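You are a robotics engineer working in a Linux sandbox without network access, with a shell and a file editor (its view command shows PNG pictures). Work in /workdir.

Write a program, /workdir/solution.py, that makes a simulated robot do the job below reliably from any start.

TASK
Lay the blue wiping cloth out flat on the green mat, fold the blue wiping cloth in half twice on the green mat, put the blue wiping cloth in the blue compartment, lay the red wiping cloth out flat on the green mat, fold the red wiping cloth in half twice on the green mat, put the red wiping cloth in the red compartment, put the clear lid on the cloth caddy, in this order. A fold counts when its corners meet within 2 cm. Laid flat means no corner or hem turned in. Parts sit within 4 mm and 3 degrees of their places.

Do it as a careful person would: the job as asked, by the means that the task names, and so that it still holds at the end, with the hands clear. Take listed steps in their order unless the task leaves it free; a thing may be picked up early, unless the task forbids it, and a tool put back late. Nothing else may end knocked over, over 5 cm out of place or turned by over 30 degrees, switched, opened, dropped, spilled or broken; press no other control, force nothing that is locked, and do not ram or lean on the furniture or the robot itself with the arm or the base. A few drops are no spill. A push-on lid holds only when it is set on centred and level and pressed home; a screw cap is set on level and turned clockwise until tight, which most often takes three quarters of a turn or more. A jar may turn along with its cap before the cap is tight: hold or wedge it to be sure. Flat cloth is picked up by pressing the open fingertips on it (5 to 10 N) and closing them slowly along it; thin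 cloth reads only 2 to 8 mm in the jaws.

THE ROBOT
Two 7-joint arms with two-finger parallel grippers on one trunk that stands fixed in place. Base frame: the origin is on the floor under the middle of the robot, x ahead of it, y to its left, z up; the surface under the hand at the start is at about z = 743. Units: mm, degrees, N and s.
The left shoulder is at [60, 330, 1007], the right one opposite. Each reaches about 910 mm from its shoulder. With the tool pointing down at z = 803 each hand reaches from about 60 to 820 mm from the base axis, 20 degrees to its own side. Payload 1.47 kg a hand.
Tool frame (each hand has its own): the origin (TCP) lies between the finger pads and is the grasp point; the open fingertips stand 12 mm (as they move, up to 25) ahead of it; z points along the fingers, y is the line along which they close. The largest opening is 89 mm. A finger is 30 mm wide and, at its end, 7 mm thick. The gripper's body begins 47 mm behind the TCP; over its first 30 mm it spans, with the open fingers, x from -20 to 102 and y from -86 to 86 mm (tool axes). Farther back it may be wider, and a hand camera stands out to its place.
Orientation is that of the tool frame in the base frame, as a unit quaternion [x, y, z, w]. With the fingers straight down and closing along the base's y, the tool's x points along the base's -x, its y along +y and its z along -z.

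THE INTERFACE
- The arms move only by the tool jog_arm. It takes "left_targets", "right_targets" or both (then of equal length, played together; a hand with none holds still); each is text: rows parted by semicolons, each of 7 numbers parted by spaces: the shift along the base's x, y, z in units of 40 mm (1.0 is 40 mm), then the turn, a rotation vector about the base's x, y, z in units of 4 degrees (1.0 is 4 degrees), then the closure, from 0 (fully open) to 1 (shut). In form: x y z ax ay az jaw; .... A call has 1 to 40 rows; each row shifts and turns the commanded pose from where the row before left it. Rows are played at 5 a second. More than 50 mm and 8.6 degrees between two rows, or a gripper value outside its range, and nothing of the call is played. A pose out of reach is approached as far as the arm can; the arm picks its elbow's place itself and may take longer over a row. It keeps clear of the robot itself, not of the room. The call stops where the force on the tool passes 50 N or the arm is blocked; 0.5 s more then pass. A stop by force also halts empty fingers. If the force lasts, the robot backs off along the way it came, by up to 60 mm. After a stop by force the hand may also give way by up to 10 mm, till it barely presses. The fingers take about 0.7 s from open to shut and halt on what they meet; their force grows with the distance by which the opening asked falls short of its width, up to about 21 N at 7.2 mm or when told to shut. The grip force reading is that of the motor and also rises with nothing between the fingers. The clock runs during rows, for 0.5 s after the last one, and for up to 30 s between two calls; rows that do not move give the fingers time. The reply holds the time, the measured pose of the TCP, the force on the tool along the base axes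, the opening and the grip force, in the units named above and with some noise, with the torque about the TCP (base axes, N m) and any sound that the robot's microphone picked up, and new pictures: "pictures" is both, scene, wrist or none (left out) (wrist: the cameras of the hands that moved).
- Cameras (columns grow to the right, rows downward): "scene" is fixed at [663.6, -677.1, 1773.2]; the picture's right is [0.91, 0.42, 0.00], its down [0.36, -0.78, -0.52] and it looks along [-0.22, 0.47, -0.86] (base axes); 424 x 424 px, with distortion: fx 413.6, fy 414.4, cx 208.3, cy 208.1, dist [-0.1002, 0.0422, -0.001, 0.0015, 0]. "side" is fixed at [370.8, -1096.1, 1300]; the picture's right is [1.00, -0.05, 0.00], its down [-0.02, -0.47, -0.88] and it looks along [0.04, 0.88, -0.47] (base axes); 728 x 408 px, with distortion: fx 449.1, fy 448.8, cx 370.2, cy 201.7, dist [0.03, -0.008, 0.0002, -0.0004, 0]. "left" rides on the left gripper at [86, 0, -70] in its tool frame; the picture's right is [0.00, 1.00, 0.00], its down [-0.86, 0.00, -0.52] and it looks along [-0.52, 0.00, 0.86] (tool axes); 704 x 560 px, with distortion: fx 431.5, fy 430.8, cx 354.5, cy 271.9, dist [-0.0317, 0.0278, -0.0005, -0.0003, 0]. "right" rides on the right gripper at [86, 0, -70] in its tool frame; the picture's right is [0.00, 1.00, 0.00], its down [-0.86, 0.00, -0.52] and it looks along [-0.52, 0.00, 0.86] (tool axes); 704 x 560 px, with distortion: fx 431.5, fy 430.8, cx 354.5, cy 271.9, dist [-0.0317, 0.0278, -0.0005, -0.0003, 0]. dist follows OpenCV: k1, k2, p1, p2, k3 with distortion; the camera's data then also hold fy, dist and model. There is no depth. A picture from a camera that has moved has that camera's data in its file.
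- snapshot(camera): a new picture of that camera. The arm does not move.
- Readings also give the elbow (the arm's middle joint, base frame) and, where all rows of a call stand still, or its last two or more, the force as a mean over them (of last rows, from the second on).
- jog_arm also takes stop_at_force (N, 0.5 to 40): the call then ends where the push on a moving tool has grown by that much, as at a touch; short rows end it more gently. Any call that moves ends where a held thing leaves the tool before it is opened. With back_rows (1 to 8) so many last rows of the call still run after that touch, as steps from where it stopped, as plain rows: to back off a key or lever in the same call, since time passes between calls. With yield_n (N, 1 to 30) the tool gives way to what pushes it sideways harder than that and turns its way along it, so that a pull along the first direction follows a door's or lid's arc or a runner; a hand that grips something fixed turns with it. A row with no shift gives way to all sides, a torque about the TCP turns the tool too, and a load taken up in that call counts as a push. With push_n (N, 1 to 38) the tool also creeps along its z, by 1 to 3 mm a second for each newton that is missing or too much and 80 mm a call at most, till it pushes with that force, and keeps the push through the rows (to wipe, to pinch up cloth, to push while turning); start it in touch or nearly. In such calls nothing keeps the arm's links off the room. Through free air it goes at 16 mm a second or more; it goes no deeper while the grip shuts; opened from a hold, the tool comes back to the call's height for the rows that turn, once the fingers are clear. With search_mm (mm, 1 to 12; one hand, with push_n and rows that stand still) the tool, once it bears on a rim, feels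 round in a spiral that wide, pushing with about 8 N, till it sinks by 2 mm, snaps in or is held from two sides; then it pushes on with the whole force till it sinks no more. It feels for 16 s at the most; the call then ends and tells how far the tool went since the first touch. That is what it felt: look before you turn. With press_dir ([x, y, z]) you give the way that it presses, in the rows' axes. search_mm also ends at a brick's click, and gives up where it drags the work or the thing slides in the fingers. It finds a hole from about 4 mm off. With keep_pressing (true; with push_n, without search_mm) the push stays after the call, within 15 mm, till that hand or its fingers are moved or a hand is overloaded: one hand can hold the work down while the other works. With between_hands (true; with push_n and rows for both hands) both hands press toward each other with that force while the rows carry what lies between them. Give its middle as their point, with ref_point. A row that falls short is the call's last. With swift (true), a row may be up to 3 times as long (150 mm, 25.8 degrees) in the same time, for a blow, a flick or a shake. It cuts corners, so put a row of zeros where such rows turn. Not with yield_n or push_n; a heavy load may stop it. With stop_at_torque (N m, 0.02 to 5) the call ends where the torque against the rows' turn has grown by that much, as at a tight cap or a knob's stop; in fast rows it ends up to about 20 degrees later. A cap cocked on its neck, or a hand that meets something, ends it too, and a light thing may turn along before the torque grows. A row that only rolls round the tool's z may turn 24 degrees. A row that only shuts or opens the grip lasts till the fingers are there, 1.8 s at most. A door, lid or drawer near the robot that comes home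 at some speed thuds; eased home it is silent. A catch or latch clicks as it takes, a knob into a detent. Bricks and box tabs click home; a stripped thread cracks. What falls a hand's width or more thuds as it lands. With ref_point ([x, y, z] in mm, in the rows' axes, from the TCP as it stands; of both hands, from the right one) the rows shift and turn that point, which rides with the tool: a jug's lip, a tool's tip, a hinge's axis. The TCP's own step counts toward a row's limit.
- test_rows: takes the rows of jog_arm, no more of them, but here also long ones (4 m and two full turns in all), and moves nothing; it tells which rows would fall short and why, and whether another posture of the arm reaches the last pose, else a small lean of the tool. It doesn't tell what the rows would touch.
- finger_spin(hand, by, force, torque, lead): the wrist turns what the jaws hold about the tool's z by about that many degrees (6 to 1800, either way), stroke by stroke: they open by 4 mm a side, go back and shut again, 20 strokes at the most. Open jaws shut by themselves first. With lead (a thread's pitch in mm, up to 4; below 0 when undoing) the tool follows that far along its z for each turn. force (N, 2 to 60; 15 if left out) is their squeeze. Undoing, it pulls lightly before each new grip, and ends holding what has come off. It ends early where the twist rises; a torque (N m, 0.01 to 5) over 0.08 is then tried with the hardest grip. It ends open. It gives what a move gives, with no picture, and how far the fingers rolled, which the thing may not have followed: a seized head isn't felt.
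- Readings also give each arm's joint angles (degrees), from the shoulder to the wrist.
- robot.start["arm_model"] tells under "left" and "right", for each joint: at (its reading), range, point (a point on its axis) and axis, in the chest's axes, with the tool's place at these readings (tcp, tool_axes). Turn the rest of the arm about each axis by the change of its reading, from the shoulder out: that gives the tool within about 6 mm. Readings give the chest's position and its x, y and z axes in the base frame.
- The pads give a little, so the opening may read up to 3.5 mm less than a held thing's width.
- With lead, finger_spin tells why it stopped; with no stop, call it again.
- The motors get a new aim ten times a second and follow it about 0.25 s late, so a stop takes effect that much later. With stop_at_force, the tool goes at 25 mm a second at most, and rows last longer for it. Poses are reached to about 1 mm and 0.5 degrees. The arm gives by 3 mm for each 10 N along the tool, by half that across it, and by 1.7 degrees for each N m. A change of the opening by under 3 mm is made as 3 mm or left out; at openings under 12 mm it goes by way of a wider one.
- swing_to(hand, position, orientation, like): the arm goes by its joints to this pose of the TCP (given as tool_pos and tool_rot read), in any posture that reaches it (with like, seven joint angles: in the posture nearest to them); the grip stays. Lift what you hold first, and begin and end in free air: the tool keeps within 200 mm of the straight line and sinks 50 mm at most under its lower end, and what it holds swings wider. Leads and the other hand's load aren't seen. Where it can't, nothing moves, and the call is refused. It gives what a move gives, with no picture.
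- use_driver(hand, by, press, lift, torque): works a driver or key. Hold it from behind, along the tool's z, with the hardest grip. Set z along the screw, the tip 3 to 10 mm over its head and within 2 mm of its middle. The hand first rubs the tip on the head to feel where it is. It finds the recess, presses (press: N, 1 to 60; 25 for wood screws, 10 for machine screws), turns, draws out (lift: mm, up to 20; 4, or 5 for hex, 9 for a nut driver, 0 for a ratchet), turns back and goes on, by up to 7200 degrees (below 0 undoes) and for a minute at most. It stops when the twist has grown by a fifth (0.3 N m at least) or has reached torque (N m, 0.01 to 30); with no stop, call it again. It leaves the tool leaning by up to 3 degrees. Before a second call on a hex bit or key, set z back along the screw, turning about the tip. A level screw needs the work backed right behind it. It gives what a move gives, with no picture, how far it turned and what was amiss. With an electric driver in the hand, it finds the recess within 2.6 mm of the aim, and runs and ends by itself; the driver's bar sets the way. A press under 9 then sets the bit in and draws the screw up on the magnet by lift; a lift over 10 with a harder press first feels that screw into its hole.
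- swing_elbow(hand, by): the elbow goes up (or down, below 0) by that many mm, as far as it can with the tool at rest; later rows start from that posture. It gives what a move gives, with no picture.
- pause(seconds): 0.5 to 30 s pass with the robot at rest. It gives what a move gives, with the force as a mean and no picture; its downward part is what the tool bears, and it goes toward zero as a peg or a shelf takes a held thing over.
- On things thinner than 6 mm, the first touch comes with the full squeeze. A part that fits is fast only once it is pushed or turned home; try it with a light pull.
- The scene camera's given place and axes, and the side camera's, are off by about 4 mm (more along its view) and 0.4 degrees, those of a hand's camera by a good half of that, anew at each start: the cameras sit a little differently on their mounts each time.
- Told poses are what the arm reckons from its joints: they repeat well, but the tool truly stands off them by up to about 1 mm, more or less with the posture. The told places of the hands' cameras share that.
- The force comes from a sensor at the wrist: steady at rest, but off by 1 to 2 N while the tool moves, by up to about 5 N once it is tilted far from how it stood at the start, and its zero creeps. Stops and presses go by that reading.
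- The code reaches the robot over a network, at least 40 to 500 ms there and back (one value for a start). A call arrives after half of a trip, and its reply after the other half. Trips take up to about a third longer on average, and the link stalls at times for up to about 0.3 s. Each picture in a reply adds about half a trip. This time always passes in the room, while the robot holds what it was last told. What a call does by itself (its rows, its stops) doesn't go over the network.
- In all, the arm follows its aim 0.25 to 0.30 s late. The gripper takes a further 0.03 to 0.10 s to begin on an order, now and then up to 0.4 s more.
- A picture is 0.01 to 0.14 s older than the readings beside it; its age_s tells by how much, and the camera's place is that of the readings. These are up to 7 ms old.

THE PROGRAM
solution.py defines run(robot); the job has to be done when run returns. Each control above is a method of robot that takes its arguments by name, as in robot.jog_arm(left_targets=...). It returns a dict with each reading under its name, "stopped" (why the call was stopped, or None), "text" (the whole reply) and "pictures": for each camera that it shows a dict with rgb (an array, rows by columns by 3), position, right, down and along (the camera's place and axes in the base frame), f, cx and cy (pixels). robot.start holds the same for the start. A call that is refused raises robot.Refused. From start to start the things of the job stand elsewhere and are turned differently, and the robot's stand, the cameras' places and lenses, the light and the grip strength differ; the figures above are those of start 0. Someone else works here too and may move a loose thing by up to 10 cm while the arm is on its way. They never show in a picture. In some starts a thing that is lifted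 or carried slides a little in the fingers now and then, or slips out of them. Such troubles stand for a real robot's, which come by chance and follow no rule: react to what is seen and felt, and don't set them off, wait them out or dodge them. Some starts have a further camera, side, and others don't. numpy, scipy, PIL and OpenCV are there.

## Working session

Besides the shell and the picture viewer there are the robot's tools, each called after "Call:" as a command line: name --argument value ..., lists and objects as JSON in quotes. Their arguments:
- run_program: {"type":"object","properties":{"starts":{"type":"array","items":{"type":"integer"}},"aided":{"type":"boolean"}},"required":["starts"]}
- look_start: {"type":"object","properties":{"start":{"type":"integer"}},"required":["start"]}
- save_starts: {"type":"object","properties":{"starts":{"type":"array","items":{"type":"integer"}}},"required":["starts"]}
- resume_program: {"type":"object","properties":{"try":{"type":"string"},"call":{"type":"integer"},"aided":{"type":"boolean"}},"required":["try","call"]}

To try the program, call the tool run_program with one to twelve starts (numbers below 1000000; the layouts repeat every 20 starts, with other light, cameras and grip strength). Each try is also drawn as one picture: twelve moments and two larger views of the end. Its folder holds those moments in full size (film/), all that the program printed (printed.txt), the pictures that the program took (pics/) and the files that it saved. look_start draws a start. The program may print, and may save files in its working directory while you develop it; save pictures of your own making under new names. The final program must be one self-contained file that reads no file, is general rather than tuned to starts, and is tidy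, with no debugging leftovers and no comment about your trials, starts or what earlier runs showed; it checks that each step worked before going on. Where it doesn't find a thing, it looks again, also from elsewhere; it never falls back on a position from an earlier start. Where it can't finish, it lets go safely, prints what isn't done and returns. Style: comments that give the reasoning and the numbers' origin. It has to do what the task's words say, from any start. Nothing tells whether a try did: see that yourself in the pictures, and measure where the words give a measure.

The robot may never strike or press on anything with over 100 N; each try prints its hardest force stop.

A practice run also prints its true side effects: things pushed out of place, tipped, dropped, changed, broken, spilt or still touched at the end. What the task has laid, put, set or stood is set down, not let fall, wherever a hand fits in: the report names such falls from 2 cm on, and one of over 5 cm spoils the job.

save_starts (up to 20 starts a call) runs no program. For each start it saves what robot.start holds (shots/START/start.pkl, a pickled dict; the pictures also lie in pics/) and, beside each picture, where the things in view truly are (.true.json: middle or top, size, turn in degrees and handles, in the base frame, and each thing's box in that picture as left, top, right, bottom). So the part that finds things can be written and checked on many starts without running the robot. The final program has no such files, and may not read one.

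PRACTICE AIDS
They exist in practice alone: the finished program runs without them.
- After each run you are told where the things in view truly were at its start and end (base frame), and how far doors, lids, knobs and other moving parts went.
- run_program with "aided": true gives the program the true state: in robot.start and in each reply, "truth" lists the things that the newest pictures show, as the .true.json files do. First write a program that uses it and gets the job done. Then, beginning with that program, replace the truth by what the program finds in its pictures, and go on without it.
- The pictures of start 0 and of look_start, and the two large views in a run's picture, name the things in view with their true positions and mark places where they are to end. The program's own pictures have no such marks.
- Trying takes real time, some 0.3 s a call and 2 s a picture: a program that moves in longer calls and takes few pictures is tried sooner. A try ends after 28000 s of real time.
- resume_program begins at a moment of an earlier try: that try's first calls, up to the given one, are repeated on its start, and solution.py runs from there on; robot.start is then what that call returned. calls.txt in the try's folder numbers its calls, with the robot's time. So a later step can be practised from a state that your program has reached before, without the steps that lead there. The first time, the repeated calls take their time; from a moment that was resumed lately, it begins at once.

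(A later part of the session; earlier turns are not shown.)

```bash
cd /workdir; for s in 5 12 4; do echo == $s; grep -v " pic " runs/021_start$s/log.txt | cut -c1-420 | grep -v -E "^ +(File|raise|~|\^)" | awk '/SHORT|Trouble|f2|near|p130|p241|stroke/' | sed -E 's/ \[\[.*//' ; done
```

```text
== 5
near gap 17 [60, -36, 7, 142, 4, 74, -25] [-25, -91, 36, 147, 41, 117, 86]
SHORT {'left': ([380, -23, 783, 130, 0, 0, 36], [386, -7, 877, 121, 7, 0, 36], [34, -1, 12, 131, 3, 42, -16])} time_s: 19.9 left_tool_pos: [384.2, -4.5, 900.9] left_tool_rot: [0.868, -0.493, 0.055, 0.031] left_contact_force: [-0.2, 0.0, 0.0] left_torque: [-0.01, -0.02, -0.01] left_grip_width: 43.5 left_grip_force: 0.2 left_joint angles: [33.8, -0.6, 11.5, 131.2, 2.9, 42.3, -15.9] left_elbow: [94.2, 294.1, 13
SHORT {'left': ([380, -23, 783, 130, 0, 0, 36], [386, -7, 877, 121, 7, 0, 36], [34, -1, 12, 131, 3, 42, -16])} time_s: 21.5 left_tool_pos: [384.3, -4.2, 901.0] left_tool_rot: [0.868, -0.493, 0.056, 0.032] left_contact_force: [-0.1, 0.2, 0.1] left_torque: [-0.03, -0.01, 0.0] left_grip_width: 35.5 left_grip_force: 0.1 left_joint angles: [33.8, -0.7, 11.5, 131.3, 2.9, 42.3, -16.1] left_elbow: [93.9, 294.9, 1300
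SHORT {'left': ([380, -23, 783, 130, 0, 0, 36], [386, -7, 877, 121, 7, 0, 36], [34, -1, 12, 131, 3, 42, -16])} time_s: 22.7 left_tool_pos: [384.3, -4.2, 901.1] left_tool_rot: [0.868, -0.493, 0.056, 0.032] left_contact_force: [-0.1, 0.2, 0.0] left_torque: [-0.04, -0.01, -0.01] left_grip_width: 35.5 left_grip_force: 0.1 left_joint angles: [33.8, -0.7, 11.5, 131.3, 2.9, 42.3, -16.1] left_elbow: [93.9, 294.9, 13
p130
SHORT {'left': ([404, -77, 783, 241, 0, 0, 36], [405, 4, 943, 143, 20, 0, 36], [23, -14, 20, 138, 4, 35, 3])} time_s: 27.2 left_tool_pos: [398.8, 9.3, 965.7] left_tool_rot: [0.933, -0.316, 0.165, 0.057] left_contact_force: [0.4, -0.2, 0.0] left_torque: [0.02, 0.05, 0.0] left_grip_width: 67.6 left_grip_force: 0.0 left_joint angles: [23.2, -13.8, 20.5, 137.8, 4.5, 35.2, 3.3] left_elbow: [33.1, 322.0, 1302.9] 
SHORT {'left': ([404, -77, 783, 241, 0, 0, 36], [406, 4, 942, 143, 20, 0, 36], [23, -14, 20, 138, 4, 35, 3])} time_s: 28.3 left_tool_pos: [399.0, 8.9, 965.2] left_tool_rot: [0.933, -0.315, 0.165, 0.057] left_contact_force: [-0.2, 0.0, -0.1] left_torque: [-0.02, -0.02, 0.0] left_grip_width: 35.5 left_grip_force: 0.1 left_joint angles: [23.1, -13.6, 20.5, 137.8, 4.4, 35.1, 3.4] left_elbow: [32.8, 320.9, 1303.
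SHORT {'left': ([404, -77, 783, 241, 0, 0, 36], [406, 4, 942, 143, 20, 0, 36], [23, -14, 20, 138, 4, 35, 3])} time_s: 29.4 left_tool_pos: [399.0, 8.9, 965.2] left_tool_rot: [0.933, -0.315, 0.165, 0.057] left_contact_force: [-0.2, -0.3, -0.3] left_torque: [0.02, -0.04, 0.02] left_grip_width: 35.5 left_grip_force: 0.0 left_joint angles: [23.1, -13.6, 20.5, 137.8, 4.4, 35.1, 3.4] left_elbow: [32.8, 320.9, 1303
p241
near gap 17 [41, -36, 20, 141, 12, 74, -36] [-29, -89, 37, 146, 42, 115, 84]
SHORT {'left': ([380, -23, 783, 130, 0, 0, 36], [389, 1, 892, 117, 10, 1, 36], [12, -5, 31, 134, 8, 41, -25])} time_s: 53.1 left_tool_pos: [386.9, 4.4, 915.9] left_tool_rot: [0.849, -0.521, 0.079, 0.043] left_contact_force: [0.1, -0.2, -0.3] left_torque: [0.03, 0.02, 0.0] left_grip_width: 51.7 left_grip_force: 0.1 left_joint angles: [12.2, -5.1, 31.4, 133.6, 8.5, 41.1, -25.3] left_elbow: [73.1, 298.8, 1302.9
SHORT {'left': ([380, -23, 783, 130, 0, 0, 36], [389, 1, 892, 117, 10, 0, 36], [12, -5, 31, 133, 9, 42, -26])} time_s: 54.8 left_tool_pos: [386.9, 4.6, 915.9] left_tool_rot: [0.849, -0.521, 0.075, 0.045] left_contact_force: [-0.2, -0.5, -0.1] left_torque: [0.07, -0.02, 0.02] left_grip_width: 35.5 left_grip_force: 0.0 left_joint angles: [12.2, -4.8, 31.3, 133.2, 8.7, 41.7, -25.5] left_elbow: [74.0, 299.1, 130
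SHORT {'left': ([380, -23, 783, 130, 0, 0, 36], [389, 1, 892, 117, 10, 0, 36], [12, -5, 31, 133, 9, 42, -26])} time_s: 55.9 left_tool_pos: [386.9, 4.6, 915.9] left_tool_rot: [0.849, -0.521, 0.075, 0.045] left_contact_force: [-0.1, -0.4, -0.1] left_torque: [0.05, -0.02, 0.02] left_grip_width: 35.5 left_grip_force: 0.1 left_joint angles: [12.2, -4.8, 31.3, 133.2, 8.7, 41.7, -25.5] left_elbow: [74.0, 299.1, 130
p130
SHORT {'left': ([404, -77, 783, 241, 0, 0, 36], [405, 6, 945, 140, 21, 0, 36], [3, -18, 39, 139, 18, 35, -9])} time_s: 60.7 left_tool_pos: [398.6, 11.5, 967.7] left_tool_rot: [0.924, -0.335, 0.173, 0.063] left_contact_force: [0.1, -0.3, 0.0] left_torque: [0.03, 0.01, 0.0] left_grip_width: 69.5 left_grip_force: 0.2 left_joint angles: [3.4, -17.9, 39.2, 138.6, 17.5, 35.2, -9.1] left_elbow: [7.1, 299.8, 1298.0]
SHORT {'left': ([404, -77, 783, 241, 0, 0, 36], [405, 6, 946, 140, 21, 0, 36], [3, -18, 39, 138, 18, 35, -9])} time_s: 61.8 left_tool_pos: [398.6, 11.4, 968.6] left_tool_rot: [0.924, -0.335, 0.173, 0.063] left_contact_force: [0.0, -0.1, -0.3] left_torque: [-0.01, 0.0, 0.0] left_grip_width: 35.5 left_grip_force: 0.1 left_joint angles: [3.4, -18.0, 39.1, 138.5, 17.5, 35.4, -9.1] left_elbow: [6.0, 300.0, 1298.0
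SHORT {'left': ([404, -77, 783, 241, 0, 0, 36], [405, 6, 946, 140, 21, 0, 36], [3, -18, 39, 138, 18, 35, -9])} time_s: 63.0 left_tool_pos: [398.5, 11.4, 968.5] left_tool_rot: [0.924, -0.335, 0.173, 0.063] left_contact_force: [-0.1, -0.2, -0.3] left_torque: [0.01, -0.02, 0.0] left_grip_width: 35.5 left_grip_force: 0.1 left_joint angles: [3.4, -18.0, 39.1, 138.5, 17.5, 35.4, -9.1] left_elbow: [6.0, 300.0, 1298
p241
stroke 1 left gap 44 [8, 26, 23, 113, -15, 44, -50] [-58, -52, 102, 122, 61, 63, -79]
SHORT {'left': ([356, -144, 783, 90, 0, 0, 0], [433, -46, 839, 90, 0, 0, 0], [18, 20, 29, 111, -13, 52, -36])} time_s: 78.1 left_tool_pos: [432.9, -46.3, 863.7] left_tool_rot: [-0.707, 0.708, 0.001, 0.001] left_contact_force: [0.2, -0.3, -0.2] left_torque: [0.03, 0.03, 0.0] left_grip_width: 0.0 left_grip_force: 22.0 left_joint angles: [18.4, 20.5, 29.3, 111.2, -12.8, 51.5, -35.9] left_elbow: [189.9, 260.0, 1
SHORT {'right': ([522, -169, 783, -90, 0, 0, 0], [522, -169, 783, -90, 0, 0, 0], [-94, -48, 106, 120, 56, 60, -109]), 'left': ([356, -144, 783, 90, 0, 0, 0], [433, -46, 839, 90, 0, 0, 0], [18, 20, 29, 111, -13, 52, -36])} time_s: 79.2 left_tool_pos: [433.1, -46.1, 863.9] left_tool_rot: [0.707, -0.707, -0.001, -0.001] left_contact_force: [0.0, -0.5, -0.1] left_torque: [0.07, -0.01, 0.01] left_grip_width: 0.0 left_grip
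SHORT {'right': ([522, -169, 783, -90, 0, 0, 0], [522, -169, 783, -90, 0, 0, 0], [-94, -48, 106, 120, 56, 60, -109]), 'left': ([356, -144, 783, 90, 0, 0, 0], [433, -46, 839, 90, 0, 0, 0], [18, 20, 29, 111, -13, 52, -36])} time_s: 80.3 left_tool_pos: [433.1, -46.1, 863.8] left_tool_rot: [0.707, -0.707, -0.001, -0.001] left_contact_force: [0.0, -0.5, -0.2] left_torque: [0.07, 0.0, 0.0] left_grip_width: 0.0 left_grip_fo
stroke 1 right
stroke -1 left gap 44 [134, -14, -92, 146, -24, 36, -28] [-86, -63, 106, 98, 64, 72, -86]
stroke -1 right gap 44 [77, 53, -44, 78, 38, 63, -63] [-46, -55, 81, 154, 65, 63, -106]
SHORT {'left': ([328, -51, 840, 0, -20, 0, 60], [345, 55, 859, 29, -13, 0, 60], [111, -17, -59, 141, -36, 52, -74]), 'right': ([548, -51, 840, -180, -20, 0, 60], [504, -59, 890, -173, -7, 0, 60], [-91, -53, 96, 98, 52, 87, -10])} time_s: 106.2 left_tool_pos: [339.7, 52.1, 882.8] left_tool_rot: [-0.247, 0.962, 0.029, 0.112] left_contact_force: [0.0, -0.2, 0.0] left_torque: [0.03, 0.01, 0.01] left_grip_width: 54.3 left
SHORT {'left': ([328, -51, 840, 0, -20, 0, 60], [344, 52, 858, 28, -14, 0, 60], [112, -17, -59, 141, -37, 51, -74]), 'right': ([548, -51, 840, -180, -20, 0, 60], [516, -57, 877, -174, -10, 0, 60], [-106, -37, 121, 94, 34, 79, 2])} time_s: 108.5 left_tool_pos: [338.6, 49.0, 881.9] left_tool_rot: [-0.239, 0.964, 0.026, 0.116] left_contact_force: [-0.2, -0.5, 0.1] left_torque: [0.08, -0.03, 0.02] left_grip_width: 60.4 l
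f2a gap 155 [120, 2, -60, 137, -27, 36, -95] [-126, -50, 134, 73, 38, 91, 7]
f2b gap 18 [100, 23, -47, 132, 0, 21, -122] [-113, -43, 132, 97, 39, 77, 5]
f2c gap 13 [120, -14, -70, 138, -48, 62, -97] [-115, -41, 138, 84, 54, 79, 15]
f2d gap 13 [96, 49, -43, 90, 5, 60, -116] [-123, -34, 130, 114, 51, 73, -16]
f2e gap 133 [106, 39, -45, 94, 0, 68, -112] [-130, -36, 130, 96, 47, 85, -11]
== 12
near gap 17 [-4, -82, 20, 156, 20, 104, -86] [49, -20, 22, 129, 8, 70, 157]
p130 gap 50 [-57, -38, 86, 148, 54, 50, -64] [32, 36, 6, 93, -5, 51, 130]
p241 gap 44 [-64, -69, 88, 136, 74, 77, 42] [32, 36, 6, 93, -5, 51, 130]
near gap 17 [-22, -84, 26, 154, 27, 108, -100] [19, -25, 44, 127, 18, 73, 145]
p130 gap 64 [-60, -60, 86, 146, 68, 68, -73] [13, 43, 30, 88, -24, 56, 140]
p241 gap 58 [-65, -82, 84, 136, 81, 89, 40] [13, 43, 30, 87, -24, 56, 140]
stroke 1 left gap 44 [-119, -23, 128, 127, 28, 42, -100] [27, 55, 52, 82, -45, 65, -4]
SHORT {'right': ([522, 18, 783, -90, 0, 0, 0], [358, 229, 804, -90, 0, 0, 0], [26, 54, 53, 81, -44, 67, -5])} time_s: 78.2 left_tool_pos: [522.0, 253.8, 807.2] left_tool_rot: [0.708, -0.707, 0.0, -0.001] left_contact_force: [-0.2, -0.2, 0.0] left_torque: [0.04, -0.03, 0.0] left_grip_width: 0.0 left_grip_force: 23.3 left_joint angles: [-118.8, -23.0, 127.5, 127.3, 27.7, 41.5, -100.3] left_elbow: [165.9, 224.
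SHORT {'right': ([522, 18, 783, -90, 0, 0, 0], [358, 229, 804, -90, 0, 0, 0], [26, 54, 53, 81, -44, 67, -5])} time_s: 79.1 left_tool_pos: [522.1, 253.8, 807.2] left_tool_rot: [0.708, -0.707, 0.0, -0.001] left_contact_force: [-0.2, -0.2, 0.1] left_torque: [0.03, -0.03, 0.0] left_grip_width: 0.0 left_grip_force: 22.2 left_joint angles: [-118.8, -23.1, 127.5, 127.3, 27.7, 41.5, -100.3] left_elbow: [165.9, 224.
SHORT {'right': ([522, 18, 783, -90, 0, 0, 0], [358, 229, 804, -90, 0, 0, 0], [26, 54, 53, 81, -44, 67, -5])} time_s: 80.0 left_tool_pos: [522.1, 253.8, 807.2] left_tool_rot: [0.708, -0.707, 0.0, -0.001] left_contact_force: [-0.3, -0.3, 0.0] left_torque: [0.04, -0.04, 0.01] left_grip_width: 0.0 left_grip_force: 22.9 left_joint angles: [-118.8, -23.1, 127.5, 127.3, 27.7, 41.5, -100.3] left_elbow: [165.9, 224
stroke 1 right
stroke -1 left gap 43 [-127, 23, 137, 165, -27, 36, -55] [33, 69, 47, 48, -45, 76, -23]
stroke -1 right gap 44 [-116, -27, 147, 115, 20, 44, -71] [-17, 28, 70, 132, -39, 44, -10]
f2a gap 158 [-136, -39, 145, 84, 25, 84, 4] [7, 34, 68, 116, -61, 60, -73]
f2b gap 18 [-127, -32, 143, 107, 26, 70, 4] [10, 43, 58, 109, -70, 57, -76]
f2c gap 13 [-124, -22, 132, 110, -1, 77, 4] [21, 52, 60, 89, -72, 49, -80]
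f2d gap 13 [-120, -48, 146, 81, 17, 86, 21] [-21, 31, 62, 136, -92, 19, -66]
f2e gap 133 [-130, -56, 146, 53, 17, 103, 19] [-52, 20, 100, 146, -68, 20, -78]
== 4
near gap 17 [61, -76, -10, 157, -10, 98, -33] [46, -20, 24, 128, 9, 70, 156]
p130
<run_path>.Trouble: the hands would touch each other
p241
<run_path>.Trouble: the hands would touch each other
near gap 17 [55, -72, -10, 156, -10, 95, -38] [30, -21, 36, 127, 13, 71, 150]
p130
<run_path>.Trouble: the hands would touch each other
p241
<run_path>.Trouble: the hands would touch each other
stroke 1 left gap 44 [38, 35, -35, 103, 25, 50, -99] [33, 64, 45, 57, -42, 73, -18]
SHORT {'right': ([622, 21, 783, -90, 0, 0, 0], [458, 233, 791, -90, 0, 0, 0], [33, 63, 45, 57, -41, 74, -19])} time_s: 48.6 left_tool_pos: [620.9, 256.1, 806.5] left_tool_rot: [-0.707, 0.707, 0.001, 0.001] left_contact_force: [0.3, -0.1, 0.2] left_torque: [0.02, 0.04, 0.0] left_grip_width: 0.0 left_grip_force: 20.6 left_joint angles: [37.8, 34.9, -34.7, 103.6, 25.3, 49.5, -98.9] left_elbow: [238.8, 229.0, 12
SHORT {'right': ([622, 21, 783, -90, 0, 0, 0], [458, 233, 792, -90, 0, 0, 0], [33, 63, 45, 57, -41, 74, -19])} time_s: 49.6 left_tool_pos: [620.8, 256.1, 806.5] left_tool_rot: [-0.707, 0.707, 0.001, 0.001] left_contact_force: [0.1, -0.1, 0.1] left_torque: [0.02, 0.01, 0.0] left_grip_width: 0.0 left_grip_force: 20.1 left_joint angles: [37.8, 34.9, -34.7, 103.6, 25.3, 49.5, -98.9] left_elbow: [238.8, 229.0, 12
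SHORT {'right': ([622, 21, 783, -90, 0, 0, 0], [458, 233, 792, -90, 0, 0, 0], [33, 63, 45, 57, -41, 74, -19])} time_s: 50.5 left_tool_pos: [620.8, 256.1, 806.5] left_tool_rot: [-0.707, 0.707, 0.001, 0.001] left_contact_force: [0.2, -0.1, 0.2] left_torque: [0.01, 0.03, 0.0] left_grip_width: 0.0 left_grip_force: 21.2 left_joint angles: [37.8, 34.9, -34.7, 103.6, 25.3, 49.5, -98.9] left_elbow: [238.8, 229.0, 12
stroke 1 right
stroke -1 left gap 33 [38, 0, -27, 147, -1, 33, -78] [29, 70, 42, 48, -46, 58, -28]
stroke -1 right gap 44 [41, 38, -16, 92, 13, 52, -70] [-9, 35, 57, 116, -40, 50, -20]
f2a gap 158 [34, 40, -23, 79, 19, 84, 8] [5, 38, 70, 113, -65, 63, -74]
f2b gap 18 [41, 32, -24, 103, 20, 69, 8] [8, 48, 60, 106, -73, 60, -78]
f2c gap 13 [44, 22, -36, 106, -4, 78, 6] [20, 56, 62, 85, -75, 52, -83]
f2d gap 13 [50, 48, -22, 76, 9, 86, 25] [-25, 39, 66, 133, -94, 25, -70]
f2e gap 130 [42, 57, -22, 48, 8, 103, 23] [-45, 28, 93, 143, -75, 27, -76]
```

```bash
cd /workdir && wc -l src/*.py dev/*.py && cat dev/mk.sh
```

```text
  292 src/a_motion.py
  239 src/b_vision.py
  140 src/c_cloth.py
  349 src/d_job.py
  134 dev/base.py
   29 dev/e1.py
   27 dev/e2.py
   10 dev/e3.py
   22 dev/e4.py
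   28 dev/e5.py
   19 dev/e6.py
   27 dev/e7.py
   42 dev/e8.py
  101 dev/log.py
   31 dev/show.py
   12 dev/showk.py
   18 dev/t1.py
   21 dev/t2.py
    8 dev/t3.py
   29 dev/t4.py
   34 dev/t5.py
   16 dev/testcorn.py
   11 dev/tile.py
    5 dev/tops.py
   32 dev/vis.py
 1676 total
#!/bin/bash
cd /workdir; cat src/*.py "$@" > solution.py; python3 -m py_compile solution.py
```

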